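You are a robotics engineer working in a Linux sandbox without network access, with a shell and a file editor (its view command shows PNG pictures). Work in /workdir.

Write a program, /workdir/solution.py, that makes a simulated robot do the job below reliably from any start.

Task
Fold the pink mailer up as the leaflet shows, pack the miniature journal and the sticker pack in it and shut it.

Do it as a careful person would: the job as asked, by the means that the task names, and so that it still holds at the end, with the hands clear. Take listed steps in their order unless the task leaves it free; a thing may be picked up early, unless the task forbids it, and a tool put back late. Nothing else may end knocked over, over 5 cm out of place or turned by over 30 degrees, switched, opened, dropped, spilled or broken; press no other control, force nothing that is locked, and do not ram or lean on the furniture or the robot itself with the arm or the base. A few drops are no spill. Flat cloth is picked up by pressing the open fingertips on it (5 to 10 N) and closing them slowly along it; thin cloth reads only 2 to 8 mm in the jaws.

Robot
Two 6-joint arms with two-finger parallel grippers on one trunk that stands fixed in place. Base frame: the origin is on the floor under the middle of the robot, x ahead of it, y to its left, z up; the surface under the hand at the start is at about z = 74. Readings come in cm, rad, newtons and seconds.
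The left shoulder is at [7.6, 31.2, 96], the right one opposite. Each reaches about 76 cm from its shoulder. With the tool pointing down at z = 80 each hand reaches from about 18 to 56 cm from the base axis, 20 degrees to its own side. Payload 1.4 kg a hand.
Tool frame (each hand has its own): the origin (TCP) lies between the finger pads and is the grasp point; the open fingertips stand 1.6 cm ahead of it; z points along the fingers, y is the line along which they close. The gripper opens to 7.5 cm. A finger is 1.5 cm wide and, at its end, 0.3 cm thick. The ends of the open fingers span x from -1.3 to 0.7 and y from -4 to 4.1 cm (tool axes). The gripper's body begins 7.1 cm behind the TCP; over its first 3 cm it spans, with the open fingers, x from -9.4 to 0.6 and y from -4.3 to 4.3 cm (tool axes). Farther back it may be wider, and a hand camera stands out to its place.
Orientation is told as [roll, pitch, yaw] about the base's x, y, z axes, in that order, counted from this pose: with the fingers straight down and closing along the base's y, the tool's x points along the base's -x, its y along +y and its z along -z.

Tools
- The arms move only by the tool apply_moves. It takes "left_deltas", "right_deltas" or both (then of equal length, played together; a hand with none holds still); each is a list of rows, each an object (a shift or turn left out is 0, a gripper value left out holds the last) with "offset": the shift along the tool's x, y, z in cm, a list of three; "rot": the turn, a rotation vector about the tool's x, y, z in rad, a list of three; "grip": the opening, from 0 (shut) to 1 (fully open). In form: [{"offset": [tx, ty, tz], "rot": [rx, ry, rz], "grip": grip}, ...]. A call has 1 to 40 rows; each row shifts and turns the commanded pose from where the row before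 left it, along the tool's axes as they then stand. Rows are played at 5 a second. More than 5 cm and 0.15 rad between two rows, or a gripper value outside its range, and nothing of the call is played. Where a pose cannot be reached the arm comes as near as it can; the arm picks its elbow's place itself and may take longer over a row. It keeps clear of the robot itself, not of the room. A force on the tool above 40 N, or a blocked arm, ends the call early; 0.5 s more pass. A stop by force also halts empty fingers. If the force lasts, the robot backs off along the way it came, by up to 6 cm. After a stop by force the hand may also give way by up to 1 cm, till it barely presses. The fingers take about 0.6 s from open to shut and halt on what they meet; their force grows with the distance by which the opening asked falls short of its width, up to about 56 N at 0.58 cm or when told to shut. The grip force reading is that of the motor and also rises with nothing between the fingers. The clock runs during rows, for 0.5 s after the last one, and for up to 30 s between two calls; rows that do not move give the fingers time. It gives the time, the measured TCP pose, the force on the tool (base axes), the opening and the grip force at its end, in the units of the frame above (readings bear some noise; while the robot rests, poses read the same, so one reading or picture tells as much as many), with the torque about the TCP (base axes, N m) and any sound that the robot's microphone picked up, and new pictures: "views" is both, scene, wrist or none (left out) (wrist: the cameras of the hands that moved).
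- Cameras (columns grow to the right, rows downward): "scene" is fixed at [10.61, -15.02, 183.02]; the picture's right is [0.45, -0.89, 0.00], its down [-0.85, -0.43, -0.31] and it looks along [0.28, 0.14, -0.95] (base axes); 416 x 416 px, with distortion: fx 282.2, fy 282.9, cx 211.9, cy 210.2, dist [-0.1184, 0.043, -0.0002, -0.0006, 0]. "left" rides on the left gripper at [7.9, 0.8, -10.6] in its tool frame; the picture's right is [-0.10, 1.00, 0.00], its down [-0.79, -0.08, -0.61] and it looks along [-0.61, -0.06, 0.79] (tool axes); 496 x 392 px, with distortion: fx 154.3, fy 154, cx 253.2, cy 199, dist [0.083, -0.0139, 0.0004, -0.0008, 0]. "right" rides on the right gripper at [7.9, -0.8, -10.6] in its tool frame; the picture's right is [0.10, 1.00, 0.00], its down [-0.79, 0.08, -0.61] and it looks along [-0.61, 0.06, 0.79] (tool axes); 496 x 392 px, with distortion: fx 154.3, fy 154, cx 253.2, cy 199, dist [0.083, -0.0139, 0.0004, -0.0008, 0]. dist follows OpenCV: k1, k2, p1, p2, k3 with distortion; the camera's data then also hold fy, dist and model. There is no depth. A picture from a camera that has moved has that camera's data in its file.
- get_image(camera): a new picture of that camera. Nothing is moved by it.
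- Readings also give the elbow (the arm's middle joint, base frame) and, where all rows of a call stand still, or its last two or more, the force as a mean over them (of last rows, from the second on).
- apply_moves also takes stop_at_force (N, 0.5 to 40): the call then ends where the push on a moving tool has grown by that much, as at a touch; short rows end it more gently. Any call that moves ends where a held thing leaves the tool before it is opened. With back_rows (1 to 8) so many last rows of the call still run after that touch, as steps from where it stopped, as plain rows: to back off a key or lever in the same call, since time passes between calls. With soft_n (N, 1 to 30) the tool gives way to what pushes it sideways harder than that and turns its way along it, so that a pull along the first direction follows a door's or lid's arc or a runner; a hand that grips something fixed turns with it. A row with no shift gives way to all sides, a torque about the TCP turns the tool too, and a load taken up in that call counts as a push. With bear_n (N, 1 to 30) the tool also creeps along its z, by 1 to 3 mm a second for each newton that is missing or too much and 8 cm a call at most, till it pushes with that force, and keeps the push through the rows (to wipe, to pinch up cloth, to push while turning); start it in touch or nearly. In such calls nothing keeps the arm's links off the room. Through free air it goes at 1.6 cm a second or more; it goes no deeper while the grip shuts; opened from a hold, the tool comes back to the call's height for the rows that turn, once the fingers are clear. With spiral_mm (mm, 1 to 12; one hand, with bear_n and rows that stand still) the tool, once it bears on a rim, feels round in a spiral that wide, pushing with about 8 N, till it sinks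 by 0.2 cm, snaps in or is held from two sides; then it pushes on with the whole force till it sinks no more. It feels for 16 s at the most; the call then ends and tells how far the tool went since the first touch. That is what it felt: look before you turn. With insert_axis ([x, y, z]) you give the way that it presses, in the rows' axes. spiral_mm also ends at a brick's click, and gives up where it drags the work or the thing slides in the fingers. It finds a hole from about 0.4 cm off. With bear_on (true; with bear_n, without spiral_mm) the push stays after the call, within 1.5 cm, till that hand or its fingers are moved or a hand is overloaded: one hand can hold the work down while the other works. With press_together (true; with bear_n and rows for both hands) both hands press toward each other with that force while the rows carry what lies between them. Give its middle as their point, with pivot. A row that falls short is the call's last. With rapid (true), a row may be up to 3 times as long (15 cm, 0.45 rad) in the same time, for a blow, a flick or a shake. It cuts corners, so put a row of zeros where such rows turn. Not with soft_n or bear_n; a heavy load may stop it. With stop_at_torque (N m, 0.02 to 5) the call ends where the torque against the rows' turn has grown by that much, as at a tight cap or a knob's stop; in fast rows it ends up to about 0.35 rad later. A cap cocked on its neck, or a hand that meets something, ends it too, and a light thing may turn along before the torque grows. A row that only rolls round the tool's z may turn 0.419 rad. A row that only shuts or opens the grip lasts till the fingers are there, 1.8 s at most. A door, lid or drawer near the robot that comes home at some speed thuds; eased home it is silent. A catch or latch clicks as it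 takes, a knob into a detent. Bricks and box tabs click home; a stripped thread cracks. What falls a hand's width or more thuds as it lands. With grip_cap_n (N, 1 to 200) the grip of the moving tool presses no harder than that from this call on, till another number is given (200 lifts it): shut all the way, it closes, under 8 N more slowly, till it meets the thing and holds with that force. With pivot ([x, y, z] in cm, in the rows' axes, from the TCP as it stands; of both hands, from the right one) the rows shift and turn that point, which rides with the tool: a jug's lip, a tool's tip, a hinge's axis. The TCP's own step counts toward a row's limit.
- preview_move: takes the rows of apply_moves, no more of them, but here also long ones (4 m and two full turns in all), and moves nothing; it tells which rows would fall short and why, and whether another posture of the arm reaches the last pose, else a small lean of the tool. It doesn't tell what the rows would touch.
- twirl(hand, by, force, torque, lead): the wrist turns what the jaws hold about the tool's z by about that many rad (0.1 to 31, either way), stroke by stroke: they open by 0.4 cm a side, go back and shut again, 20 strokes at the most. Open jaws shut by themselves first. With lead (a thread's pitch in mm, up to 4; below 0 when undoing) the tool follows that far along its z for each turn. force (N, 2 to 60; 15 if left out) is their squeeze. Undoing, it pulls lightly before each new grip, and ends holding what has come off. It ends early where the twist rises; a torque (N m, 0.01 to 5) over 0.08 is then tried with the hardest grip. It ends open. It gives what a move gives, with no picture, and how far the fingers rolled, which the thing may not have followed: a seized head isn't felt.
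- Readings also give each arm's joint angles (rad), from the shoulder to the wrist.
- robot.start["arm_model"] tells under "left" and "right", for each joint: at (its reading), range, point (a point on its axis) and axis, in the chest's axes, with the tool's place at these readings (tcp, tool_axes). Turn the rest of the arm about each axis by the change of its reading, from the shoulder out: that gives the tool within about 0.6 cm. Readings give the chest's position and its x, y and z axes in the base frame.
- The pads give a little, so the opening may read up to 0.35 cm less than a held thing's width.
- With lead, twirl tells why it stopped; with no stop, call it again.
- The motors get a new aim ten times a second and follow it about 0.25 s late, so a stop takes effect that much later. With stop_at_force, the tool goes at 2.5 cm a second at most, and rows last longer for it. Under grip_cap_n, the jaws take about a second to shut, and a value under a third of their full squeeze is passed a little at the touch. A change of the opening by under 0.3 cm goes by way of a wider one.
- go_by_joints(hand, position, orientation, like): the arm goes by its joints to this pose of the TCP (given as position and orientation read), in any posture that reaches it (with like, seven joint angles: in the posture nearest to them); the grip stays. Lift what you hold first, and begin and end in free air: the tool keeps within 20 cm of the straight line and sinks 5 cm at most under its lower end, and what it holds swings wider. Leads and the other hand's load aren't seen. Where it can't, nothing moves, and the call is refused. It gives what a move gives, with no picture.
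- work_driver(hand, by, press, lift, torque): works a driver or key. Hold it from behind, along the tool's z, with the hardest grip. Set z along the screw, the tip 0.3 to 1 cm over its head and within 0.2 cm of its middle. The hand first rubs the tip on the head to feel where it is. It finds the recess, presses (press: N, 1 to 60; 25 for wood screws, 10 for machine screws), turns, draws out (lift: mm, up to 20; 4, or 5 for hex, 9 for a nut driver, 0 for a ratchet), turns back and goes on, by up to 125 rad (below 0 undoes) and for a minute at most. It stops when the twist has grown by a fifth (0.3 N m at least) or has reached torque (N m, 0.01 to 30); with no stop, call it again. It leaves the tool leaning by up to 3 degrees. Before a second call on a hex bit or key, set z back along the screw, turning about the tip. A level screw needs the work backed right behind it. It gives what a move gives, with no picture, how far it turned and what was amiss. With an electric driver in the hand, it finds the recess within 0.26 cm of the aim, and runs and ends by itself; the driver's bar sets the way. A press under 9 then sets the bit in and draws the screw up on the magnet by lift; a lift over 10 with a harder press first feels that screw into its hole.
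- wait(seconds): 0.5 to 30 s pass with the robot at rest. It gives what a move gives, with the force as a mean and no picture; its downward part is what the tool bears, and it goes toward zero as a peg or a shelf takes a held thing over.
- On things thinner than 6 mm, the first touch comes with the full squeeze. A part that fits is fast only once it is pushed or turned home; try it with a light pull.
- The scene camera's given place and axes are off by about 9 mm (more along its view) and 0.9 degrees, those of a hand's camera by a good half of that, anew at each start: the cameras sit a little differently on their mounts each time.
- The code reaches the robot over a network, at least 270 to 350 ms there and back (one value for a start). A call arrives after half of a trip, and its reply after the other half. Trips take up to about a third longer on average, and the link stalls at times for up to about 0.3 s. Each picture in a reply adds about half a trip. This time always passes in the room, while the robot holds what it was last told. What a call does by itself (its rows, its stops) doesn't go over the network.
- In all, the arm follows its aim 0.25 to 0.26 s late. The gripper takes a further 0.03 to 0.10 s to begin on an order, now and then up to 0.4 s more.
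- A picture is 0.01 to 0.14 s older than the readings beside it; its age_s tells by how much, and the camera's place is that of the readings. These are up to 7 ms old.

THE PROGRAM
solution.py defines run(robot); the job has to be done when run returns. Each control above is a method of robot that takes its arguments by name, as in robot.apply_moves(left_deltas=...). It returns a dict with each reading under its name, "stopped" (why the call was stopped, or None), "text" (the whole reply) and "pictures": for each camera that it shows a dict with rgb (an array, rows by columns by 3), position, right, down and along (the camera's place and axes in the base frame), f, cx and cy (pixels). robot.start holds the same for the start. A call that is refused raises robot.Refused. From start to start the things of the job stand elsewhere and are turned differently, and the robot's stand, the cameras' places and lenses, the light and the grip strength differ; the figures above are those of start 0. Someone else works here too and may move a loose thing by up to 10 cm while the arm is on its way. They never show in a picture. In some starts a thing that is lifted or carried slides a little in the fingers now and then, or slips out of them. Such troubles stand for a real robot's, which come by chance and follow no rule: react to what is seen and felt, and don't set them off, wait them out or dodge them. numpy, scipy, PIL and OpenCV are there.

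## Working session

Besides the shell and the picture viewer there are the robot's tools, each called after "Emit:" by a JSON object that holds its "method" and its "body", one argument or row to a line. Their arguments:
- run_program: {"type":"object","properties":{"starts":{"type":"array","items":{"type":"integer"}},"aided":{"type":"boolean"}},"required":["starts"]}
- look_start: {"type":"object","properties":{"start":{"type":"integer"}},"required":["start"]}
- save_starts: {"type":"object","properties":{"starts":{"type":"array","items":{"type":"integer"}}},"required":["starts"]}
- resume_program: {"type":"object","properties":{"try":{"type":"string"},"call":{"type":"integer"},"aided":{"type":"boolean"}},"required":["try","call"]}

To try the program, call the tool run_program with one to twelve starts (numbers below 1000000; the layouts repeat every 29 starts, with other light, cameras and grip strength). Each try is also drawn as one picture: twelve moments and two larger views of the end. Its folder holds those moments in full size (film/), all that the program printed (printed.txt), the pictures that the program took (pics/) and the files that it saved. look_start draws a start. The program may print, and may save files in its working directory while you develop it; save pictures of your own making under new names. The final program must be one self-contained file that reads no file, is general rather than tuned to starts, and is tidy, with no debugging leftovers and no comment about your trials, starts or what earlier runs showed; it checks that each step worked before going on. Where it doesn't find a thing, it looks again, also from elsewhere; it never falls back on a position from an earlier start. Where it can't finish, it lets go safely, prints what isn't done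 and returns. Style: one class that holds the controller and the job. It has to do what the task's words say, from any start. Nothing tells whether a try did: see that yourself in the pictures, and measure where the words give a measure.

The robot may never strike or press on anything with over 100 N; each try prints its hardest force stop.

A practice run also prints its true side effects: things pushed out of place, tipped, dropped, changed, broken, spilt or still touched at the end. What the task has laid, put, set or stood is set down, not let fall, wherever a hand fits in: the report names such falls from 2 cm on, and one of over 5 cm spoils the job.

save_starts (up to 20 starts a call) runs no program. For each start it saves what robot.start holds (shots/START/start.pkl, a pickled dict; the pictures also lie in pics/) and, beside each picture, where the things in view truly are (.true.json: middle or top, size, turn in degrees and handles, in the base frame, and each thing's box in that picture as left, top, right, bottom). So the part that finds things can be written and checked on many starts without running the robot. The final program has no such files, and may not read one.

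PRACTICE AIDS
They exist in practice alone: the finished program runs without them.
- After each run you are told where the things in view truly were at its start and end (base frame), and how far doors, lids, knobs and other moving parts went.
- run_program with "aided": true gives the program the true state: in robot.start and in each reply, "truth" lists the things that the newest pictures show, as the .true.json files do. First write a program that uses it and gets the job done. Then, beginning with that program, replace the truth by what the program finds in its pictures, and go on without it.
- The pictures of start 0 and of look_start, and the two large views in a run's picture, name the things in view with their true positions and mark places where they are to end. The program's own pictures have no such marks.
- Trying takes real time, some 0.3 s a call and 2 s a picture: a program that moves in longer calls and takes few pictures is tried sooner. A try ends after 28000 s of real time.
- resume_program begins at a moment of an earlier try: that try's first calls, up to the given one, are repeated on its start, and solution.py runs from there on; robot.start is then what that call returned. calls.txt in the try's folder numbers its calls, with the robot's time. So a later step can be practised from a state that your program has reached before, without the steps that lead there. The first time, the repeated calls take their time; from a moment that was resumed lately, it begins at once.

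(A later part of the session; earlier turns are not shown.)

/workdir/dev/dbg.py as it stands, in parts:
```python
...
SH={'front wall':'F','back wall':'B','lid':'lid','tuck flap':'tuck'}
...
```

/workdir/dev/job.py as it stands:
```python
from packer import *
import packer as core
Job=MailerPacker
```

View /workdir/runs/110_start140/film.png

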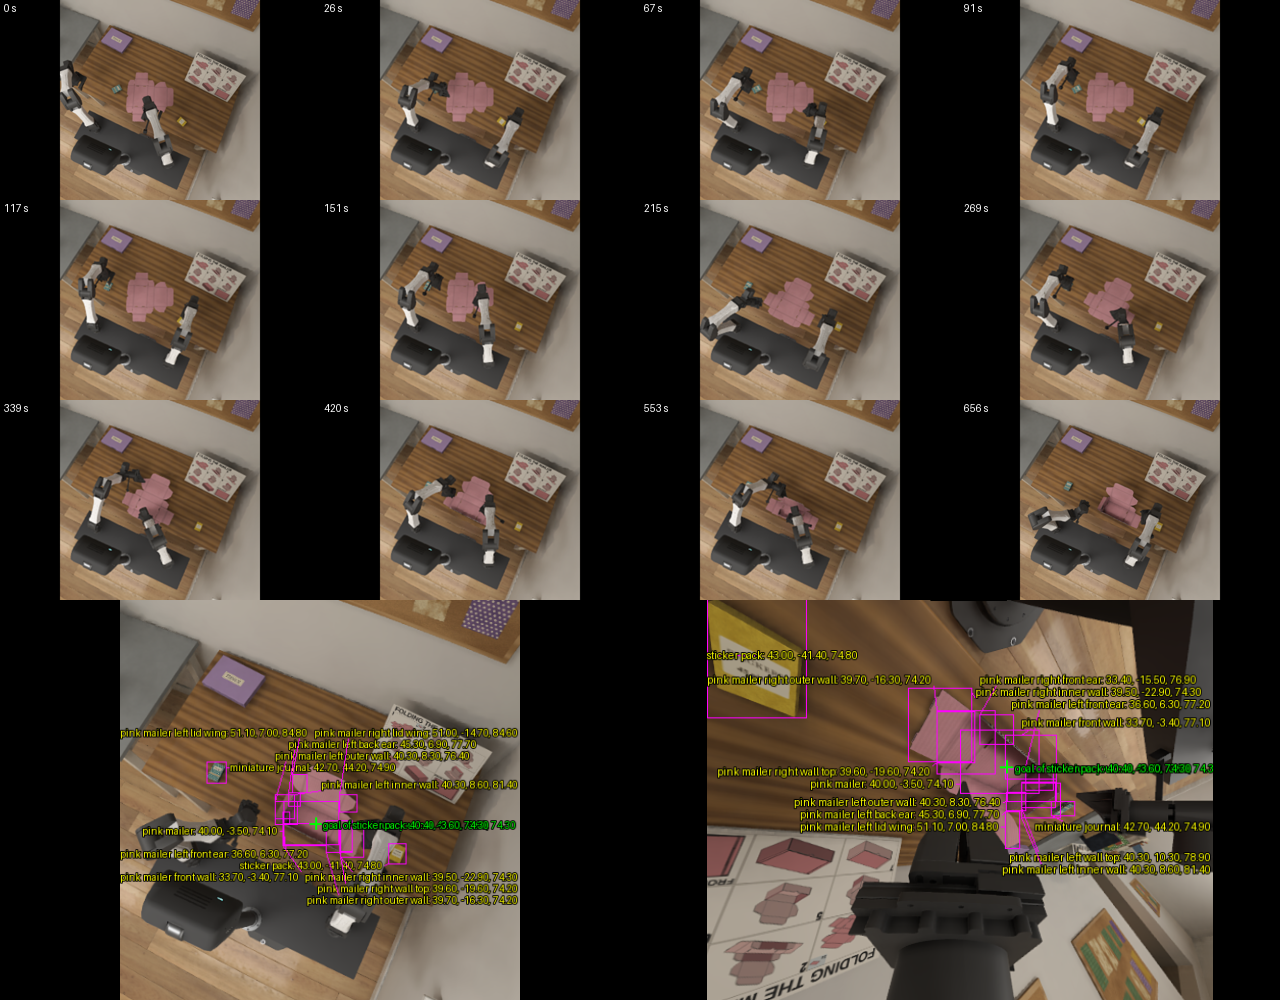

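```bash
cd /workdir; sed -n 258,281p runs/110_start140/calls.txt | cut -c1-260; sed -n 1092,1312p dev/packer.py
```

```text
258 628.9 s go_by_joints
259 629.9 s go_by_joints
260 631.1 s apply_moves
261 632.4 s apply_moves
262 633.5 s apply_moves
263 634.6 s go_by_joints
264 635.7 s apply_moves
265 637.1 s apply_moves
266 638.2 s apply_moves
267 639.3 s go_by_joints
268 640.4 s apply_moves
269 641.5 s go_by_joints
270 642.6 s go_by_joints
271 643.7 s apply_moves
272 645.0 s apply_moves
273 646.1 s apply_moves
274 647.2 s go_by_joints
275 648.3 s apply_moves
276 649.7 s apply_moves
277 650.8 s apply_moves
278 651.9 s go_by_joints
279 653.1 s apply_moves
280 654.1 s go_by_joints
281 655.3 s go_by_joints
    def check(self, name, least, view=SIDE_VIEW):
        """Looks whether a panel stands at some angle at least."""
        self.inspect(1.5, *HANDS, view=view)
        if self.fold(name) - self.spread(name) < least:
            raise Trouble(f"the {name} panel seems to stand at only {self.fold(name):.0f} degrees")

    def inspect(self, slid, *hands, view=SIDE_VIEW):
        """Looks at the mailer with these hands' cameras, to learn its placing and its folds anew."""
        for doubt, (x, y, z, *tilt) in ((slid, view), (4, FRONT_VIEW), (6, SIDE_VIEW)):
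            self.swing({hand: self.reaching(hand, [x, y, z], tilt) for hand in hands})
            self.may_have_slid(doubt)
            loose = [name in ("front", "back", "lid") and self.spread(name) > 0 for name in NAMES[1:]]
            self.cov[FOLDS, FOLDS] += np.radians(2) ** 2 * np.diag(loose)
            if max([self.glance(hand) for hand in hands]) > 0.6:
                return
        raise Trouble("the mailer does not look as it should")

    def glance(self, hand):
        """Tracks the mailer in a new picture; tells how well it fits."""
        picture = self.snap(hand)
        return self.track(picture, guess=self.search(picture))

    def centre_tray(self):
        """Brings the open tray back to its place if it has been pushed away."""
        if self.failures:
            self.inspect(1, *HANDS, view=FRONT_VIEW)
        if self.astray() and self.lean() < 12:
            self.hold_front("left")
            self.let_go("left")
            self.inspect(1, *HANDS)

    # ---------------------------------------------------------------- stops

    def at(self, place, R, opening=None, force=(0, 0, 0)):
        """A hand's stop, given in the mailer's frame, in the base frame."""
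        origin, axes = self.box_pose()
        return Stop(origin + axes @ place, axes @ R, opening, axes @ force)

    def in_box(self, pose):
        """A pose in the mailer's frame."""
        origin, axes = self.box_pose()
        return axes.T @ (pose[0] - origin), axes.T @ pose[1]

    def place_of(self, hand):
        """Where a hand's fingertips are in the mailer's frame, with x towards the hand's own side."""
        return self.in_box(self.where(hand))[0] * [SIDE[hand], 1, 1]

    def stop(self, hand, place, tilt, opening=0.0, force=(0, 0, 0), ground=False, finger=0):
        """A stop in the mailer's frame, with x towards the hand's own side.

        ground: the height is that of the lowest corner of the fingertips over what they touch.
        finger: 1 or -1 where the place is that of one fingertip.
        """
        mirror, R = np.array([SIDE[hand], 1, 1]), tilted(hand, tilt)
        lift = ground * (TOUCH + 0.5 * abs(R[2, 0]))
        place = mirror * place + lift * Z + R[:, 1] * SIDE[hand] * finger * opening / 2
        return self.at(place, R, opening, mirror * force)

    def over(self, hand, place, tilt, opening=0.0, force=(0, 0, 0)):
        """A stop in the base frame, with the height counted from the table."""
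        return Stop(place + self.state[BOX][2] * Z, turn(Z * AHEAD) @ tilted(hand, tilt), opening, np.array(force))

    def parked(self, hand):
        """A stop high up and clear of the work."""
        return self.over(hand, [33, -33 * SIDE[hand], 20], (0, 5, 0))

    def reaching(self, hand, *stop, **options):
        """A stop in the mailer's frame, stretched if need be."""
        return self.stretched(hand, self.stop(hand, *stop, **options))

    def stretched(self, hand, stop):
        """A stop with the fingers pointing as much farther ahead as the arm needs."""
        leaning = [stop._replace(axes=turn(-Y * np.radians(extra)) @ stop.axes) for extra in range(0, 52, 4)]
        return next((other for other in leaning if self.in_reach(hand, other) > 0), stop)

    def touching(self, stop, hand, push):
        """A stop drawn back so that the fingertips' rim, not their middle, meets the card."""
        push = self.box_pose()[1] @ (push * [SIDE[hand], 1, 1])
        return shifted(stop, -push * (CARD / 2 + np.abs(push @ stop.axes) @ [0.55, 0.17, 0]))

    def turned(self, stop, crease, degrees):
        """A stop turned about the front or back crease."""
        hinge = self.at([0, crease, 0.1], np.eye(3))
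        R = turn(hinge.axes[:, 0] * np.radians(degrees))
        return Stop(hinge.place + R @ (stop.place - hinge.place), R @ stop.axes, stop.opening, R @ stop.force)

    def tipped(self, stop, hand, degrees):
        """A stop turned outwards about the floor's edge on the hand's side."""
        hinge = self.at([SIDE[hand] * 10, 0, 0], np.eye(3))
        R = turn(hinge.axes[:, 1] * np.radians(degrees) * SIDE[hand])
        return Stop(hinge.place + R @ (stop.place - hinge.place), R @ stop.axes, stop.opening, stop.force)

    def in_reach(self, hand, stop):
        """By what margin of its joints an arm reaches a stop."""
        q = self.inverse(hand, stop, READY)
        low, high = self.chain[hand]["range"].T + EASY_RANGE
        return -1 if q is None else min(*(q - low), *(high - q))

    def clearance(self, hand, stop):
        """How far a hand at a stop keeps from the robot's trunk, the things at the back and the table's right end."""
        points = stop.place + HAND_HULL @ stop.axes.T
        heights = points[:, 2] - self.state[BOX][2]
        return min(np.maximum(points[:, 0] - 15.5, heights - 22).min(),
                   (self.room_at(points) - 0.5 + 0.15 * heights).min(), points[:, 1].min() + 57)

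    # ---------------------------------------------------------------- moves

    def move(self, hand, *stops, step=1.0, **options):
        """Leads one hand through stops, by so many cm a row."""
        self.move_both({hand: stops}, step, **options)

    def move_both(self, stops, step=1.0, **options):
        self.play(self.line_tracks(stops, step), **options)

    def swing(self, stops, **options):
        """Takes one or both hands through free air to a stop each."""
        self.play({hand: self.joint_track(hand, stop) for hand, stop in stops.items()}, **options)
        for hand in stops:
            self.learn_servo(hand)

    def grip(self, hand, opening, **options):
        self.play({hand: [(self.aim[hand], opening, self.force[hand])] * 2}, **options)

    def release(self, hand, opening):
        """Opens the jaws and lifts the cap on their force."""
        self.carrying = None
        self.heading[hand] *= 0
        self.grip(hand, opening, grip_cap_n=200)

    def press(self, hand, spot, tilt, force, above=1.5):
        """Holds the card down at a spot."""
        self.move(hand, self.stop(hand, [*spot, above], tilt, ground=True), step=2.5)
        self.move(hand, *self.pressing(hand, spot, tilt, force))

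    def pressing(self, hand, spot, tilt, force):
        """Stops that set the shut fingertips on the card and build up a force."""
        return [self.stop(hand, [*spot, z], tilt, 0, np.multiply(force, share), True)
                for z, share in ((0.3, 0), (CARD, 0), (CARD, 0.3), (CARD, 0.7), (CARD, 1))]

    def touch_down(self, hand, stop, above):
        """Lowers a hand towards a stop below the table's top, then aims at a height above where it has come to rest."""
        self.move(hand, stop, step=0.45)
        self.move(hand, stop._replace(place=np.r_[stop.place[:2], self.where(hand)[0][2] + above]))

    def rise(self, hand, height):
        """Takes the force off and lifts a hand straight up to a height over the table."""
        place, R = self.aimed(hand)
        top = np.r_[place[:2], self.state[BOX][2] + height]
        self.move(hand, Stop(place, R), Stop(place + 0.5 * Z, R), Stop(top, R), step=2.5)

    def let_go(self, hand, opening=5, height=9):
        """Opens the jaws and draws a hand back along its fingers, up to a height over the table."""
        place, R = self.aimed(hand)
        self.move(hand, Stop(place, R), Stop(place, R, opening), Stop(place, R))
        self.move(hand, Stop(place + R[:, 2] * (self.state[BOX][2] + height - place[2]) / R[2, 2], R), step=2.5)

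    def dwell(self, seconds=6):
        """Holds still while a crease sets."""
        self.note(self.robot.wait(seconds=seconds))

    def settle(self, hand, tolerance):
        """Takes out what the joints' friction has left of a move."""
        for _ in range(4):
            if np.linalg.norm(self.aimed(hand)[0] - self.where(hand)[0]) <= tolerance:
                return
            miss = self.joint_miss(hand)
            back = (miss * self.heading[hand] < 0.9 * np.abs(miss)) & (np.abs(miss) > 0.004)
            self.heading[hand] = np.where(back, np.sign(miss), self.heading[hand])
            self.trim[hand] = np.where(back, 0, np.clip(self.trim[hand] + miss, -0.025, 0.025))
            self.play({hand: [(self.aim[hand], self.opening[hand], self.force[hand])]})

    # ---------------------------------------------------------------- driving the soft arms

    def line_tracks(self, stops, step):
        """Rows that lead the fingertips of one or both hands, in step, in straight lines through their stops."""
        last = {hand: Stop(*self.aimed(hand), self.opening[hand], self.force[hand]) for hand in stops}
        tracks, legs = {hand: [] for hand in stops}, list(zip(*stops.values()))
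        for leg in legs:
            ways = {hand: (stop.place - last[hand].place, turn_of(last[hand].axes.T @ stop.axes))
                    for hand, stop in zip(stops, leg)}
            length = max(np.linalg.norm(shift) for shift, _ in ways.values())
            count = int(np.ceil(max(1, length / step, *(np.linalg.norm(twist) / 0.075 for _, twist in ways.values()))))
            shares = np.cumsum([1] * count + [0.5, 0.2] * int(leg is legs[-1] and length / count > 1.05))
            for (hand, (shift, twist)), stop in zip(ways.items(), leg):
                old, track = last[hand], tracks[hand]
                last[hand] = stop = stop._replace(opening=old.opening) if stop.opening is None else stop
                for u in shares / shares[-1]:
                    pose = old.place + shift * u, old.axes @ turn(twist * u)
                    q = self.posture(hand, pose, track[-1][0] if track else self.aim[hand])
                    track.append((q, (1 - u) * old.opening + u * stop.opening, (1 - u) * old.force + u * stop.force))
        return tracks

    def joint_track(self, hand, stop):
        """Rows that turn all joints evenly to a stop."""
        goal = self.inverse(hand, stop)
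        if goal is None:
            goal = self.posture(hand, stop, READY)
        start, opening = self.aim[hand], self.opening[hand] if stop.opening is None else stop.opening
        rates = [self.forward(hand, start + (goal - start) * u)[2] @ (goal - start) for u in np.linspace(0, 1, 5)]
        need = max(max(np.linalg.norm(rate[:3]) / 3.0, np.linalg.norm(rate[3:]) / 0.1) for rate in rates)
        shares = np.cumsum([0.4] + [1] * int(np.ceil(need)) + [0.5, 0.2, 0.05])
        return [(start + (goal - start) * share, opening, np.zeros(3)) for share in shares / shares[-1]]

    def play(self, tracks, resumes=RESUMES, **options):
        """Plays rows of (motor angles, opening, force) for one or both hands."""
        count, done = max(map(len, tracks.values())), 0
        while done < count or any(self.behind[hand] for hand in tracks):
            rows, first = {hand + "_deltas": [] for hand in tracks}, done
            for _ in range(40):
                if done < count or any(self.behind[hand] for hand in tracks):
                    for hand, track in tracks.items():
                        this, following = track[min(done, len(track) - 1)], track[min(done + 1, len(track) - 1)]
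                        q = this[0] + JOINT_LAG * (following[0] - this[0])
                        rows[hand + "_deltas"].append(self.row(hand, q, *this[1:]))
                    done += 1
            self.note(self.robot.apply_moves(**rows, **options))
            shortfall = "".join(f"{key}: {value}" for key, value in self.now.items() if "out of reach" in key)
            reason = self.now["stopped"] or shortfall
            if reason:
                return self.play(self.rows_left(tracks, first, reason, resumes), resumes=resumes - 1, **options)
```

```bash
cd /workdir; sed -n 1312,1480p dev/packer.py; cat dev/F dev/X dev/Z dev/R; cat dev/ex.py | head -120
```

```text
    def note(self, reply):
        """Keeps a call's readings and what was heard during it."""
        self.now = reply
        self.sounds += re.findall("click|thud", str(reply.get("heard")))

    def rows_left(self, tracks, first, reason, resumes):
        """What remains to play after a stop that did no harm: card leaving open jaws, or a jolt of a hand at rest."""
        everything = {hand: [(self.aim[hand], self.opening[hand], self.force[hand])] for hand in HANDS} | tracks
        for hand in HANDS if self.now["stopped"] else tracks:
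            self.aim[hand], self.behind[hand], self.force[hand] = self.joints(hand), False, np.zeros(3)
            self.sent[hand] = self.forward(hand, self.aim[hand])[:2]
        stop = re.search(r"stopped in row (\d+) \((\w+) hand", reason)
        if stop and resumes and stop[2] != self.carrying:
            rests = {hand: track[min(first + int(stop[1]), len(track)) - 1:] for hand, track in everything.items()}
            if "left the tool" in reason and resumes < RESUMES:
                self.note(self.robot.apply_moves(**{stop[2] + "_deltas": [dict(grip=grip_of(rests[stop[2]][0][1]))]}))
            if "left the tool" in reason or np.array_equal(everything[stop[2]][0][0], everything[stop[2]][-1][0]):
                return {hand: [(*rest[0][:2], rest[0][2] * share) for share in (0, 0.3, 0.7)] + rest
                        for hand, rest in rests.items()}
        for hand in set(HANDS) - set(tracks) if self.now["stopped"] else tracks:
            self.anchor(hand)
        raise Trouble(f"a move ended early ({reason})")

    def row(self, hand, q, opening, force):
        """The row that takes an arm's command on to a new aim, or as far that way as one row may go."""
        self.heading[hand] = np.clip(self.heading[hand] + (q - self.aim[hand]) / 0.005, -1, 1)
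        self.trim[hand] *= np.exp(-np.abs(q - self.aim[hand]) / 0.05)
        self.aim[hand], self.opening[hand], self.force[hand] = q, opening, force
        (tip0, R0), (tip1, R1) = self.sent[hand], self.forward(hand, q + self.lead(hand))[:2]
        offset, rot = R0.T @ (tip1 - R1 @ TIP - tip0) + TIP, turn_of(R0.T @ R1)
        excess = max(1, np.linalg.norm(offset) / 4.8, np.linalg.norm(rot) / 0.145)
        offset, rot = np.round(offset / excess, 2), np.round(rot / excess, 3)
        self.behind[hand] = excess > 1
        self.sent[hand] = tip0 + R0 @ (offset - TIP + turn(rot) @ TIP), R0 @ turn(rot)
        return dict(offset=offset.tolist(), rot=rot.tolist(), grip=grip_of(opening))

    def anchor(self, hand):
        """Tells the arm its pose anew, as rows only add to a command that a stop leaves unknown."""
        tip, R = self.sent[hand]
        orientation = Rotation.from_matrix(R @ np.diag([-1.0, 1, -1])).as_euler("xyz")
        self.now = self.robot.go_by_joints(hand=hand, position=(tip - R @ TIP).tolist(),
                                           orientation=orientation.tolist(),
                                           like=list(self.now[hand + "_joint angles"]))

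    def lead(self, hand):
        """How far the motors must be told beyond their aim, against friction, weight and play."""
        load = self.gravity(hand, self.aim[hand])
        scale, bias = self.servo[hand].T
        drag = (JOINT_DRAG + JOINT_DRAG_PER_LOAD * np.abs(load)) * scale - self.state[ARM[hand]][12:18]
        jacobian = self.forward(hand, self.aim[hand])[2]
        push = self.force[hand] @ jacobian[:3] / 100 / JOINT_STIFFNESS
        push /= max(1, np.linalg.norm(jacobian[:3] @ push) / 13, np.linalg.norm(jacobian[3:] @ push) / 0.38)
        return drag * self.heading[hand] + JOINT_BIAS_PER_LOAD * load + bias + self.trim[hand] + push

    def learn_servo(self, hand):
        """Refines each joint's friction and bias by what a move through free air has left."""
        drag = (JOINT_DRAG + JOINT_DRAG_PER_LOAD * np.abs(self.gravity(hand, self.aim[hand]))) * self.heading[hand]
        for j in np.flatnonzero(np.abs(self.heading[hand]) > 0.99):
            h, cov = np.array([drag[j], 1]), self.servo_cov[hand][j] + np.diag([0, 0.0004 ** 2])
            gain = cov @ h / (h @ cov @ h + JOINT_SCATTER[j] ** 2)
            self.servo[hand][j] += gain * np.clip(self.joint_miss(hand)[j] + self.trim[hand][j], -0.015, 0.015)
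            self.servo_cov[hand][j] = cov - np.outer(gain, h @ cov)

    def joint_miss(self, hand):
        """How far each joint is from its aim."""
        return self.aim[hand] - self.state[ARM[hand]][12:18] * self.heading[hand] - self.joints(hand)

    # ---------------------------------------------------------------- the arms' model

    def read_chain(self, hand):
        """An arm's joints and tool, in the base frame."""
        model, chest = self.robot.start["arm_model"][hand], np.array(self.now["chest position"])
        axes = Rotation.from_matrix(np.array(model["tool_axes"]).T).as_matrix()
        return dict(at=np.array(model["at"])[JOINTS], range=np.array(model["range"])[JOINTS],
                    point=np.array(model["point"])[JOINTS] + chest, axis=unit(np.array(model["axis"])[JOINTS]),
                    tip=np.array(model["tcp"]) + chest + axes @ TIP, axes=axes)

    def forward(self, hand, q, twists=None):
        """Fingertip place, tool rotation, Jacobian and link frames at joint angles q."""
        chain = self.chain[hand]
        R, t, frames = np.eye(3), np.zeros(3), []
        for i, point in enumerate([*chain["point"], chain["tip"]]):
            step = turn(chain["axis"][i] * (q[i] - chain["at"][i])) if i < 6 else np.eye(3)
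            frames.append((R @ point + t, R))
            if twists is not None:
                step, t = turn(twists[i, 3:]) @ step, t + R @ twists[i, :3]
            t, R = t + R @ (point - step @ point), R @ step
        tip = R @ chain["tip"] + t
        axes = np.array([frame[1] @ axis for frame, axis in zip(frames, chain["axis"])])
        levers = tip - np.array([frame[0] for frame in frames[:6]])
        return tip, R @ chain["axes"], np.vstack([np.cross(axes, levers).T, axes.T]), frames

    def gravity(self, hand, q):
        """The torque (N m) that the links' weight puts on each joint."""
        tip, R, jacobian, frames = self.forward(hand, q)
        at = np.array([frame[0] for frame in frames[:6]])
        masses = np.array([0, 1.47, 0.98, 0.47, 0.4, 0.6])
        middles = np.array([at[0], (at[1] + at[2]) / 2, (at[2] + at[3]) / 2, 0.3 * at[3] + 0.7 * at[4], at[5],
                            tip + R @ [-4.5, 0, -11.6]])
        moments = np.cumsum((masses[:, None] * middles)[::-1], 0)[::-1] - np.cumsum(masses[::-1])[::-1, None] * at
        return (np.cross(moments, [0, 0, -0.0981]) * jacobian[3:].T).sum(1)

    def true_forward(self, hand, q, terms=None, heading=None):
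        """As forward, but where the hand truly is when the motors read q."""
        terms = self.state[ARM[hand]] if terms is None else terms
        heading = self.heading[hand] if heading is None else heading
        bent = q + terms[:6] + terms[6:12] * self.gravity(hand, q) + terms[12:18] * heading
        return self.forward(hand, bent, terms[18:].reshape(7, 6))

    def solve(self, hand, pose, q, twists=None):
        """The joint angles near q that give a pose, or None."""
        q = np.array(q, float)
        for _ in range(40):
            tip, R, jacobian, _ = self.forward(hand, q, twists)
            miss = np.r_[pose[0] - tip, 20 * turn_of(pose[1] @ R.T)]
            if np.abs(miss).max() < 0.003:
                return q
            jacobian[3:] *= 20
            step = np.linalg.solve(jacobian.T @ jacobian + 0.02 * np.eye(6), jacobian.T @ miss)
            q += step / max(1, np.abs(step).max() / 0.4)
        return None

    def inverse(self, hand, pose, q=None):
        """Motor angles that truly bring the hand to a pose, or None where it is out of reach."""
        terms, limits = self.state[ARM[hand]], self.chain[hand]["range"]
        q = self.solve(hand, pose, self.aim[hand] if q is None else q, terms[18:].reshape(7, 6))
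        if q is None:
            return None
        q = q - terms[:6] - terms[6:12] * self.gravity(hand, q)
        return q if np.all((q > limits[:, 0] + 0.06) & (q < limits[:, 1] - 0.06)) else None

    def posture(self, hand, pose, q):
        """Motor angles for a pose; at the end of its reach the arm gives up some of the tool's rotation."""
        def misses(q):
            tip, R, _, _ = self.true_forward(hand, q, heading=np.zeros(6))
            return np.r_[tip - pose[0], 2 * turn_of(R @ pose[1].T)]

        exact = self.inverse(hand, pose, q)
        if exact is not None:
            return exact
        low, high = self.chain[hand]["range"].T + [[0.06, 0.06, 0.25, 0.06, 0.06, 0.06], [-0.06] * 6]
        nearest = least_squares(misses, np.clip(q, low, high), bounds=(low, high), max_nfev=30)
        if nearest.cost > 0.3:
            raise Trouble(f"the {hand} hand cannot reach {np.round(pose[0], 1)}")
        return nearest.x

    def read_pose(self, hand):
        """A hand's pose as the robot tells it."""
        R = Rotation.from_euler("xyz", self.now[hand + "_orientation"]).as_matrix() @ np.diag([-1.0, 1, -1])
        return np.array(self.now[hand + "_position"]) + R @ TIP, R

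    def joints(self, hand):
        return np.array(self.now[hand + "_joint angles"])[JOINTS]

    def width(self, hand):
        return self.now[hand + "_width"]

    def where(self, hand):
        """Where a hand truly is."""
        return self.true_forward(hand, self.joints(hand))[:2]

    def aimed(self, hand):
        """Where a hand is meant to be."""
        return self.true_forward(hand, self.aim[hand], heading=np.zeros(6))[:2]

    # ---------------------------------------------------------------- the mailer's model

    def build_blank(self):
#!/usr/bin/env bash
# F (experiment body on stdin): full run
(echo "import sys; sys.path.insert(0,'/workdir/dev')
from ex import *"; cat; echo "def run(robot): D(robot).guard(exp,away)") > /workdir/solution.py
#!/usr/bin/env bash
# X run ck  (experiment body on stdin)
(echo "import sys; sys.path.insert(0,'/workdir/dev')
from ex import *"; cat; echo "def run(robot): D(robot,'/workdir/runs/$1/ck_$2.pkl').guard(exp$3)") > /workdir/solution.py
#!/usr/bin/env bash
# troubles of the last batch, without repeats
/workdir/dev/S "TROUBLE|EXC|BADLOOK|NEAREST|CK (shut)|TEXT.*(force|thud)" 250 | sed -E 's/ real [0-9]+//; s/ [LR]w=[0-9]+//g' | awk '/==/{delete s} !s[$2 $3 ($2=="NEAREST"?"":$4 $NF)]++' | cut -c1-${1:-170}
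#!/usr/bin/env bash
# R run from to [drop]
sed -n "/$2/,/$3/p" /workdir/runs/$1/log.txt | sed "1!{/$3/q}" | grep -Ev " (rise|away|inspect):[0-9]+ [LR]\(|${4:-^$}" | sed -E "s/ (Lbe|Lfe|Lo|Lt|Li|Rbe|Rfe|Ro|Rt|Ri)=[0-9]+~0//g; s/ (Lbe|Lfe|Lo|Rbe|Rfe|Ro)=(8[6-9]|9[0-4])\b//g; /CK/s/ real.*//; s/ w0.00\/[0-9.]+//g; s/ \| $//; s/ \. / /; s/-0\b([^.])/0\1/g" | cut -c1-${W:-150}
import dbg,core
from job import *
D=dbg.wrap(core,Job); A=np.array; rad=np.radians
def lean(deg,toward):
    t=unit(toward); return A([t[0]*np.sin(rad(deg)),t[1]*np.sin(rad(deg)),-np.cos(rad(deg))])
PARK={'left':Stop(A([30,38,96.]),tool_axes([.2,0,-1],[-1,0,0])),'right':Stop(A([30,-36,96.]),tool_axes([.2,0,-1],[-1,0,0]))}
def calib(s):
    m=s.robot.truth['pink mailer'];s.state[BOX]=[m['centre'][0]+.5,m['centre'][1]-.5,74,0,0,rad(m['yaw'])]
    s.swing(PARK); rng=np.random.default_rng(0)
    for h,sg in (('left',1),('right',-1)):
        c=s.at([0,5,0],np.eye(3))[0];k=0
        az=np.arctan2(c[1]-30*sg,c[0]-6);d=A([np.cos(az),np.sin(az),0])
        s.swing({h:Stop(c-10*d+[0,0,7],tool_axes(lean(0,d),-d))});P=[]
        for w in (7.5,4,0): s.grip(h,w);P.append(s.snap(h))
        s.say('mount',s.fit_mount(h,P),s.mount[h][0]+TIP)
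        s.track(P[-1],(30,20,12,7,4,3))
        while k<14:
            p=c+[rng.uniform(-14,8),rng.uniform(-6,22)*sg,rng.uniform(6,16)];az=np.arctan2(p[1]-30*sg,p[0]-6)
            R=turn([0,0,az])@turn([rng.uniform(-.7,.7),rng.uniform(-.9,.5),0])@turn([0,0,rng.uniform(-1.6,1.6)])@np.diag([-1.,1,-1])
            q=s.inverse(h,(p,R))
            if q is None or q[2]<.5: continue
            cam=p+R@s.mount[h][0];d=R@[-.3,0,.95];hit=cam+d*(74-cam[2])/d[2]
            if np.linalg.norm(hit-c)>13 or min(s.forward(h,s.aim[h]+(q-s.aim[h])*u)[0][2] for u in np.linspace(0,1,10))<78: continue
            s.swing({h:Stop(p,R)});s.track(s.snap(h),(30,20,12,7,4,3) if k<4 else (12,7,4,3));k+=1;s.st(h)
        s.swing({h:PARK[h]})
    s.cov[:120]=0;s.cov[:,:120]=0;s.tr();s.ck('cal')

def sync(s):
    m=s.robot.truth['pink mailer'];s.state[BOX][:2]=A(m['centre'][:2])+[.34,-.07];s.state[BOX][5]=rad(m['yaw']+.2)
def ang(s,*n): return [s.robot.truth['pink mailer '+a]['now'] for b in n for a in dbg.SH if dbg.SH[a]==b]
def fing(p,R,w,out):
    "tip place that puts the pad of the finger on the `out` side at p"
    return A(p,float)-R[:,1]*np.sign(R[:,1]@out)*w/2

FULL={'F':'front','B':'back','lid':'lid','tuck':'tuck',**{a[0].upper()+b:a+' '+c for a in HANDS for b,c in dict(fe='front ear',be='back ear',o='outer',t='top',i='inner',w='wing').items()}}
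def setf(s,sp=0,**k):
    for n,a in k.items(): s.expect(FULL[n],a,sp)
TRAY=dict(F=90,Lfe=90,Lbe=90,Rfe=90,Rbe=90,Lo=90,Lt=87,Li=93,Ro=90,Rt=87,Ri=93)
def est(s): s.say('EST',s.state[BOX][:2],np.degrees(s.state[BOX][5]).round(1),' '.join(f'{k}={s.fold(n):.0f}' for k,n in FULL.items() if s.cov[FOLDS,FOLDS].diagonal()[NAMES.index(n)-1]>0))

def cheat(s):
    "after each look, take the truth"
    old=s.look
    def look(*a,**k):
        old(*a,**k);sync(s)
        for a,b in dbg.SH.items():
            t=s.robot.fresh.get('pink mailer '+a)
            if t: s.state[FOLDS][NAMES.index(FULL[b])-1]=rad(t['now'])
    s.look=look

def away(s):
    "ends with the cameras turned from the mailer"
    s.carrying=False;[s.let_go(h) for h in HANDS if s.width(h)>.08 and s.opening[h]<2];[s.rise(h,13) for h in HANDS if s.where(h)[0][2]<80];s.swing({h:s.parked(h) for h in HANDS});s.swing({h:s.over(h,[24,-42*SIDE[h],20],(0,0,-80)) for h in HANDS})

def begin(s):
    s.survey();s.ck('survey')
    for h,n in zip(HANDS,ITEMS): s.put_aside(h,n)
    s.ck('aside');s.square_up();s.ck('square');s.calibrate();s.ck('cal')

NM='survey asideJ asideP cal start front back lockL sideL lockR sideR packJ packP tuck wingL wingR shut'.split()
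def go(s,a='survey',b='shut'):
    "runs the steps from a to b; a checkpoint is named for the step that it follows"
    for n,(_,*st) in list(zip(NM,s.steps()))[NM.index(a):NM.index(b)+1]:
        assert s.attempt(*st),n
        s.ck(n)

def tab(s,k='L'):
    o,t,i=ang(s,k+'o',k+'t',k+'i');h='left' if k=='L' else 'right'
    s.say('TAB',o,t,i,'x',round(9.82+5.9*cos(o)+.68*cos(o+t)+6.05*cos(o+t+i),2),'w',s.width(h),s.now[h+'_finger_force'],s.sounds)
def stuck(s):
    s.force['left']=s.on_wall('left',1.6,17).force;s.sent['left']=s.forward('left',s.aim['left']+s.lead('left'))[:2];s.snap('left');s.sounds=[];tab(s)

def dropper(s):
    "drops one item once on its way into the tray"
    k=[478,446,438,447,350,376,400,482].index(int(round(s.robot.truth['pink mailer']['centre'][0]*10)));old=s.move;done=[]
    hand,u=HANDS[k%2],[0,.35,.7,1][k//2]
    def move(h,*st,**o):
        if not done and s.carrying==h==hand and len(st)==3 and o.get('step')==2:
            done.append(1);old(h,st[0],shifted(st[0],u*(st[1].place-st[0].place)),**o);s.say('DROP',h,u)
            s.grip(h,7);s.grip(h,0);s.tr();raise Trouble('dropped on purpose')
        old(h,*st,**o)
    s.move=move

def spoiler(s):
    "the first seating of each side fails"
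    old=s.seat_tabs
    def seat(h):
        if s.failures: return old(h)
        s.move(h,s.on_wall(h,4,0,-1.2,2.8,28,8.3),s.on_wall(h,3.6,0,3.6,2.1,x=8.5),step=.6)
        s.move(h,s.on_wall(h,2.3,0,3.6,2,x=9),s.on_wall(h,1.4,0,3.5,2.6),step=.15);s.grip(h,0);s.dwell(30);s.grip(h,1.6)
        raise Trouble('spoilt on purpose')
    s.__class__.seat_tabs=lambda self,h:seat(h)
```

View /workdir/runs/110_start140/film/11_656s.png

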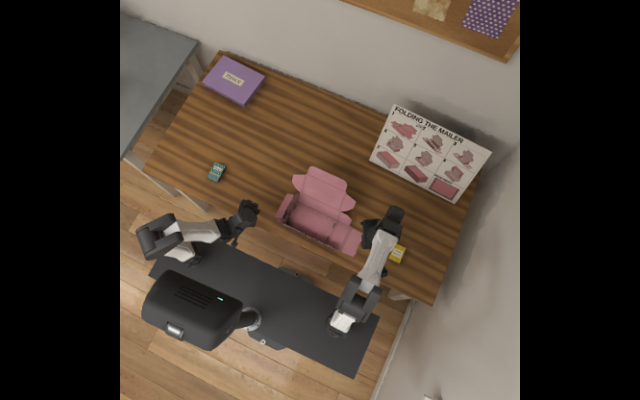

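```bash
cd /workdir; sed -n 196,258p runs/110_start140/calls.txt | paste - - - | cut -c1-200; ls runs/110_start140/pics/*.png | tail -12; cat dev/dbg.py | head -120
```

```text
196 470.2 s get_image	197 471.1 s get_image	198 473.8 s apply_moves
199 476.1 s apply_moves	200 478.6 s apply_moves	201 480.1 s apply_moves
202 481.4 s apply_moves	203 483.3 s apply_moves	204 484.8 s apply_moves
205 486.7 s apply_moves	206 487.0 s get_image	207 492.2 s apply_moves
208 497.5 s apply_moves	209 500.4 s apply_moves	210 502.6 s apply_moves
211 509.5 s wait	212 514.0 s apply_moves	213 516.4 s apply_moves
214 519.2 s apply_moves	215 522.4 s apply_moves	216 525.3 s apply_moves
217 532.2 s wait	218 536.4 s apply_moves	219 541.5 s apply_moves
220 541.9 s get_image	221 550.5 s apply_moves	222 553.0 s apply_moves
223 556.8 s apply_moves	224 559.8 s apply_moves	225 561.6 s apply_moves
226 562.9 s apply_moves	227 564.6 s apply_moves	228 566.6 s apply_moves
229 568.3 s apply_moves	230 569.9 s apply_moves	231 571.6 s apply_moves
232 573.4 s apply_moves	233 575.6 s apply_moves	234 577.9 s apply_moves
235 580.7 s apply_moves	236 583.7 s apply_moves	237 586.6 s apply_moves
238 592.7 s apply_moves	239 593.8 s apply_moves	240 595.1 s apply_moves
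241 597.6 s apply_moves	242 598.9 s apply_moves	243 600.3 s apply_moves
244 602.8 s apply_moves	245 604.6 s apply_moves	246 606.8 s apply_moves
247 613.1 s apply_moves	248 614.8 s apply_moves	249 616.3 s apply_moves
250 617.6 s apply_moves	251 618.8 s apply_moves	252 620.4 s apply_moves
253 621.6 s apply_moves	254 624.2 s apply_moves	255 625.3 s apply_moves
256 626.5 s go_by_joints	257 627.8 s apply_moves	258 628.9 s go_by_joints
runs/110_start140/pics/156_right.png
runs/110_start140/pics/158_right.png
runs/110_start140/pics/160_right.png
runs/110_start140/pics/172_left.png
runs/110_start140/pics/200_left.png
runs/110_start140/pics/201_right.png
runs/110_start140/pics/220_left.png
runs/110_start140/pics/221_right.png
runs/110_start140/pics/236_left.png
runs/110_start140/pics/237_right.png
runs/110_start140/pics/246_left.png
runs/110_start140/pics/262_left.png
"""Development wrapper: logs calls, pictures with model overlay, and checkpoints for resume."""
import os
os.environ['OMP_NUM_THREADS']='1';os.environ['OPENBLAS_NUM_THREADS']='1'
import pickle,time,traceback,numpy as np,cv2
np.set_printoptions(precision=2,suppress=True,linewidth=200)
SH={'front wall':'F','back wall':'B','lid':'lid','tuck flap':'tuck'}
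for s in ('left','right'):
    for a,b in (('front ear','fe'),('back ear','be'),('outer wall','o'),('wall top','t'),('inner wall','i'),('lid wing','w')): SH[s+' '+a]=s[0].upper()+b
FULL={'F':'front','B':'back','lid':'lid','tuck':'tuck',**{a[0].upper()+b:a+' '+c for a in ('left','right') for b,c in dict(fe='front ear',be='back ear',o='outer',t='top',i='inner',w='wing').items()}}
def V(v,d=1): return '('+' '.join(f'{a:.{d}f}' for a in v)+')'
class Rob:
    def __init__(s,r):
        s.r=r;s.start=r.start;s.Refused=r.Refused;s.n=0;s.f=open('log.txt','w');s.truth={};s.calls=[];s.fresh={};s.note(r.start)
    def say(s,*a): print(f'[{s.n}]',*a,file=s.f,flush=True)
    def note(s,r):
        s.fresh={t['name']:t for t in r.get('truth') or []};s.truth.update(s.fresh)
    def __getattr__(s,name):
        def f(**k):
            r=getattr(s.r,name)(**k);s.n+=1;s.note(r)
            s.calls.append((name,k,{a:b for a,b in r.items() if a not in('pictures','text')}))
            for l in r['text'].split('\n'):
                if l and not l.startswith(('time','left_','right_','chest','left joints','right joints','pictures','taken','stops so far')): s.say('TEXT',l[:250])
            return r
        return f
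def caller():
    F=[f for f in traceback.extract_stack() if 'dbg.py' not in f.filename and f.name not in('move','grip','swing','move_both','<lambda>','<genexpr>','<listcomp>')]
    return f'{F[-1].name}:{F[-1].lineno}'
def wrap(M,Base):
    class Dbg(Base):
        def __init__(s,robot,ck=None):
            robot=Rob(robot);s.t0=time.time();os.makedirs('ov',exist_ok=True);robot.say('BEGIN',time.strftime('%X'))
            if ck:
                d=pickle.load(open(ck,'rb'));robot.n=d.pop('_n');robot.start=d.pop('_start');now=robot.r.start
                Base.__init__(s,robot);s.__dict__.update(d)
                if 'left_position' in now: s.now=now
            else: Base.__init__(s,robot)
            pickle.dump(robot.start,open('start.pkl','wb'));s.shown={}
        def say(s,*a): s.robot.say(*a)
        def felt(s,h):
            w=1/(M.JOINT_SCATTER*M.JOINT_STIFFNESS);l=s.forward(h,s.aim[h])[2][:3].T/100*w[:,None]
            return s.force[h]+np.linalg.lstsq(l,(s.joint_miss(h)+s.trim[h])/M.JOINT_SCATTER,rcond=None)[0]
        def ck(s,name):
            d={k:v for k,v in s.__dict__.items() if k not in('robot','t0','look','move','panel_map','edge_points','edge_tangents','edge_owners')};d['_n']=s.robot.n;d['_start']=s.robot.start
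            pickle.dump(d,open(f'ck_{name}.pkl','wb'));s.shown={};s.say('CK',name,'t',s.now['time'],'real',round(time.time()-s.t0),s.news())
        def news(s):
            "what the truth says that has changed"
            T=s.robot.fresh;o=[]
            for n,k in (('pink mailer','M'),('miniature journal','J'),('sticker pack','P')):
                if n in T:
                    m=T[n];v=np.r_[m['centre'],m['yaw'],m['tilt']]
                    if k not in s.shown or (np.abs(v-s.shown[k])>[.25,.25,.25,1.5,1.5]).any(): s.shown[k]=v;o.append(k+V(v-[0,0,74,0,0]))
            for a,b in SH.items():
                t=T.get('pink mailer '+a)
                if t and abs(t['now']-s.shown.get(b,0))>2.4: s.shown[b]=t['now'];o.append(f"{b}={t['now']:.0f}")
            return ' '.join(o)
        def tr(s,label=''): s.shown={};s.say(label,'TRUE',s.news())
        def hs(s,h):
            p=s.in_box(s.where(h))[0];e=p-s.in_box(s.aimed(h))[0];f=s.box_pose()[1].T@s.felt(h)
            return h[0].upper()+V(p)+(' e'+V(e) if np.abs(e).max()>.3 else '')+(' f'+V(f,0) if np.abs(f).max()>1.5 else '')+f" w{s.width(h):.2f}/{s.now[h+'_finger_force']:.1f}"
        def st(s,h,label=''): s.say(label,s.hs(h))
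        def play(s,tracks,**k):
            try: Base.play(s,tracks,**k)
            finally: s.say('.',caller(),*[s.hs(h) for h in tracks],'|',s.news())
        def dwell(s,*a): Base.dwell(s,*a);s.say('. dwell |',s.news())
        def ests(s,state=None):
            st=s.state if state is None else state
            return V([*st[M.BOX][:3]-[0,0,74],np.degrees(st[M.BOX][5])])+' '+' '.join(f'{k}={np.degrees(st[M.FOLDS][M.NAMES.index(n)-1]):.0f}~{np.degrees(np.sqrt(v)):.0f}' for k,n in FULL.items() if (v:=s.cov[M.FOLDS,M.FOLDS].diagonal()[M.NAMES.index(n)-1])>0)
        def est(s): s.say('EST',s.ests())
        def overlay(s,p,label='',state=None):
            im=cv2.resize(p['rgb'][...,::-1],None,fx=2,fy=2,interpolation=cv2.INTER_CUBIC);im=cv2.LUT(im,(255*(np.arange(256)/255)**.75).astype(np.uint8))
            if state is not None:
                cam=s.camera(p,state);poses,P,_,_=s.edge_geometry(state,cam[0]);uv,ok=M.project(p,cam,P)
                ok&=s.first_hit(poses,cam[0],P-cam[0])[1]>.97
                for u in uv[ok]: cv2.circle(im,tuple(int(a) for a in u*2+1),1,(255,255,0),-1)
                for u in p.get('found',[]): cv2.circle(im,tuple(int(a) for a in u*2+1),2,(0,255,0),-1)
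            if p['rgb'].shape[0]!=p['rgb'].shape[1]: im=cv2.rotate(im,cv2.ROTATE_180)
            cv2.imwrite(f"ov/{p.get('n',s.robot.n):04d}{p.get('hand','s')[0]}{label}.jpg",im)
        def pre(s): return s.state.copy(),s.cov.astype(np.float32),dict(s.mount),dict(s.card_warmth)
        def snap(s,h):
            p=Base.snap(s,h);p['n']=s.robot.n;p['truth']=s.robot.fresh;s.overlay(p);pickle.dump((p,s.pre()),open(f"ov/{p['n']:04d}.pkl",'wb'));return p
        def fit_mount(s,h,P): Base.fit_mount(s,h,P);s.say('mount',s.mount[h][0]+M.TIP)
        def find_item(s,p,name,*a):
            r=Base.find_item(s,p,name,*a);t=p['truth'].get('miniature journal' if name=='journal' else name)
            s.say('item',caller(),p['n'],name[0],r and (V([*r[0][:2],np.degrees(r[0][2])%180]),round(float(r[1]),2)),t and V([*t['centre'][:2],t['yaw']%180]));return r
        def match_edges(s,p,st,r): o=Base.match_edges(s,p,st,r);p.update(state=st.copy(),found=o[1]);return o
        def track(s,p,*a,**k):
            pre=s.pre();r=Base.track(s,p,*a,**k);s.overlay(p,'',p.get('state',s.state));pickle.dump((p,pre),open(f"ov/{p['n']:04d}.pkl",'wb'))
            s.say('track',caller(),p['hand'][0],round(float(r),2),s.ests(),'|',s.news());return r
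        def inspect(s,*a,**k):
            r=Base.inspect(s,*a,**k);bad={}
            for a_,b in SH.items():
                t=s.robot.fresh.get('pink mailer '+a_)
                if t and b in('F','B','lid','tuck') and abs(t['now']-s.fold(FULL[b]))>10: bad[FULL[b]]=t['now']
            if bad:
                s.say('BADLOOK',bad)
                if getattr(s,'helped',0):
                    for n,v in bad.items(): s.expect(n,v,3)
                    r=Base.inspect(s,*a,**k)
            return r
        def see(s,label,*cams):
            for c in cams or ('left','right'):
                p=Base.snap(s,c) if c!='scene' else s.robot.get_image(camera=c)['pictures'][c];s.overlay(p,'_'+label)
            s.tr(label)
        def posture(s,h,p,q):
            r=Base.posture(s,h,p,q)
            if s.inverse(h,p,q) is None: s.say('NEAREST',caller(),h,V(p[0]),V(r,2),round(np.degrees(np.linalg.norm(M.turn_of(s.true_forward(h,r)[1]@p[1].T)))))
            return r
        def withdraw(s):
            import sys;e=sys.exc_info()[1];s.say('TROUBLE',e,[f'{f.name}:{f.lineno}' for f in traceback.extract_tb(e.__traceback__) if f.name not in('play','rows_left','move','move_both','grip','swing','line_tracks','posture')][1:]);s.tr();Base.withdraw(s)
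        def guard(s,*F):
          for f in F:
            try: f(s)
            except Exception as e: s.say('EXC',repr(e)[:300],[f'{f.name}:{f.lineno}' for f in traceback.extract_tb(e.__traceback__)][1:])
          pickle.dump(s.robot.calls,open('calls.pkl','wb'));s.say('END t',s.now['time'],'real',round(time.time()-s.t0),time.strftime('%X'))
    return Dbg
```

```bash
cd /workdir; cat > dev/peek.py <<'E'
import sys; sys.path.insert(0,'/workdir/dev')
import numpy as np, cv2
from dbg import SH
def run(robot):
    r=robot.start
    for h in ('left','right'): print(h,r.get(h+'_position'),r.get(h+'_width'),r.get(h+'_finger_force'),r.get(h+'_joint angles'),r.get(h+'_contact_force'))
    T={};ims=[]
    for c in ('left','right','scene'):
        g=robot.get_image(camera=c);T.update({t['name']:t for t in g.get('truth') or []});im=g['pictures'][c]['rgb'][...,::-1]
        if c!='scene': ims.append(cv2.rotate(cv2.resize(im,None,fx=1.5,fy=1.5,interpolation=cv2.INTER_CUBIC),cv2.ROTATE_180))
    cv2.imwrite('peek.jpg',cv2.LUT(np.hstack(ims),(255*(np.arange(256)/255)**.75).astype(np.uint8)))
    m=T.get('pink mailer');print(m and (m['centre'],m['yaw'],m['tilt']),' '.join(f"{b}={T['pink mailer '+a]['now']:.0f}" for a,b in SH.items() if 'pink mailer '+a in T))
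E
cp dev/peek.py solution.py
```

```text
(no output)
```

Emit:
{"method": "resume_program", "body": {
  "try": "110_start140",
  "call": 239,
  "aided": true
}}

```text
start 140: the program ran to its end; ended at 596 s after 3 calls; force stops 0; side effects: mailer front is still touched; mailer left side is still touched; mailer left roll is still touched; mailer left inner is still touched; picture: runs/111_start140/film.png
truly, at the start (base frame, cm): pink mailer middle [46.6, 14.2, 74.1], turned -157.0 degrees; miniature journal middle [43.5, 35.7, 74.9], turned -124.0 degrees; pink mailer inside top [46.8, 13.8, 74.3], turned -157.0 degrees; sticker pack middle [41.0, -27.1, 74.8], turned 163.0 degrees; pink mailer right inner wall middle [28.9, 6.6, 74.1], turned to -0.0 degrees (shut 90.0, open 0.0); pink mailer right back ear middle [38.9, 1.4, 74.1], turned to 0.0 degrees (shut 90.0, open 0.0); pink mailer right wall top middle [31.9, 7.9, 74.1], turned to -0.0 degrees (shut 90.0, open 0.0); pink mailer right lid wing middle [43.6, -6.3, 74.1], turned to 0.0 degrees (shut 90.0, open 0.0); pink mailer right outer wall middle [34.9, 9.2, 74.1], turned to -0.0 degrees (shut 90.0, open 0.0); pink mailer right front ear middle [32.1, 17.5, 74.1], turned to -0.0 degrees (shut 90.0, open 0.0); pink mailer back wall middle [50.1, 6.1, 74.1], turned to -0.0 degrees (shut 90.0, open 0.0); pink mailer lid middle [53.5, -1.9, 74.1], turned to -0.0 degrees (shut 90.0, open 0.0); pink mailer tuck flap middle [56.8, -9.6, 74.1], turned to -0.0 degrees (shut 90.0, open 0.0); pink mailer front wall middle [43.2, 22.3, 74.1], turned to 0.0 degrees (shut 90.0, open 0.0); pink mailer left lid wing middle [63.6, 2.2, 74.1], turned to 0.0 degrees (shut 90.0, open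 0.0); pink mailer left back ear middle [61.2, 10.9, 74.1], turned to 0.0 degrees (shut 90.0, open 0.0)
truly, at the end (base frame, cm): pink mailer middle [39.6, -3.4, 74.2], turned -95.0 degrees; miniature journal middle [42.7, 44.2, 74.9], turned -88.0 degrees; pink mailer inside top [40.0, -3.4, 74.3], turned -95.0 degrees; sticker pack middle [43.0, -41.4, 74.8], turned 89.0 degrees; pink mailer left wall top middle [40.4, 6.3, 80.4], turned to 7.8 degrees (shut 90.0, open 0.0); pink mailer left inner wall middle [40.2, 3.7, 79.4], turned to 107.8 degrees (shut 90.0, open 0.0); pink mailer left outer wall middle [40.4, 6.4, 77.1], turned to 90.4 degrees (shut 90.0, open 0.0); pink mailer left back ear middle [45.2, 5.6, 77.9], turned to 90.7 degrees (shut 90.0, open 0.0); pink mailer front wall middle [33.6, -2.9, 77.1], turned to 87.3 degrees (shut 90.0, open 0.0); pink mailer left front ear middle [36.9, 6.3, 77.1], turned to 90.5 degrees (shut 90.0, open 0.0); pink mailer right front ear middle [32.6, -15.0, 77.0], turned to -0.4 degrees (shut 90.0, open 0.0); pink mailer right outer wall middle [38.6, -16.1, 74.2], turned to 0.1 degrees (shut 90.0, open 0.0); pink mailer left lid wing middle [51.3, 6.5, 84.8], turned to 13.1 degrees (shut 90.0, open 0.0); pink mailer back wall middle [46.8, -4.0, 76.8], turned to 62.3 degrees (shut 90.0, open 0.0); pink mailer right wall top middle [38.3, -19.4, 74.2], turned to 0.8 degrees (shut 90.0, open 0.0); pink mailer lid middle [50.9, -4.3, 84.5], turned to 0.1 degrees (shut 90.0, open 0.0)
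truly, parts that move: pink mailer right inner wall turns from 90 (shut) to 0 (open) degrees: -0 at the start, -0 to -0 on the way, -0 at the end; pink mailer right back ear turns from 90 (shut) to 0 (open) degrees: 0 at the start, -10.1 to 0.8 on the way, -0.8 at the end; pink mailer right wall top turns from 90 (shut) to 0 (open) degrees: -0 at the start, -0 to 1.1 on the way, 0.8 at the end; pink mailer right lid wing turns from 90 (shut) to 0 (open) degrees: 0 at the start, 0 to 0.5 on the way, 0.5 at the end; pink mailer right outer wall turns from 90 (shut) to 0 (open) degrees: -0 at the start, -0.1 to 3.8 on the way, 0.1 at the end; pink mailer right front ear turns from 90 (shut) to 0 (open) degrees: -0 at the start, -13.4 to 0.9 on the way, -0.4 at the end; pink mailer back wall turns from 90 (shut) to 0 (open) degrees: -0 at the start, -0.4 to 111.9 on the way, 62.3 at the end; pink mailer lid turns from 90 (shut) to 0 (open) degrees: -0 at the start, -0.1 to 14.6 on the way, 0.1 at the end
left [41.52, 5.05, 80.52] 2.42 44.2 [0.771, 0.492, 0.0, 2.342, -0.579, 2.133, 0.553] [-2.5, -0.5, 2.1]
right [32.28, -7.89, 76.64] 0.22 54.2 [0.677, 0.463, 0.0, 2.189, 0.206, 1.347, -0.752] [2.7, -2.1, 5.3]
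([39.6, -3.4, 74.2], -95.0, 0) F=87 B=62 lid=0 Lfe=90 Lbe=91 Lo=90 Lt=8 Li=108 Lw=13 Rfe=-0 Ro=0 Rt=1
```

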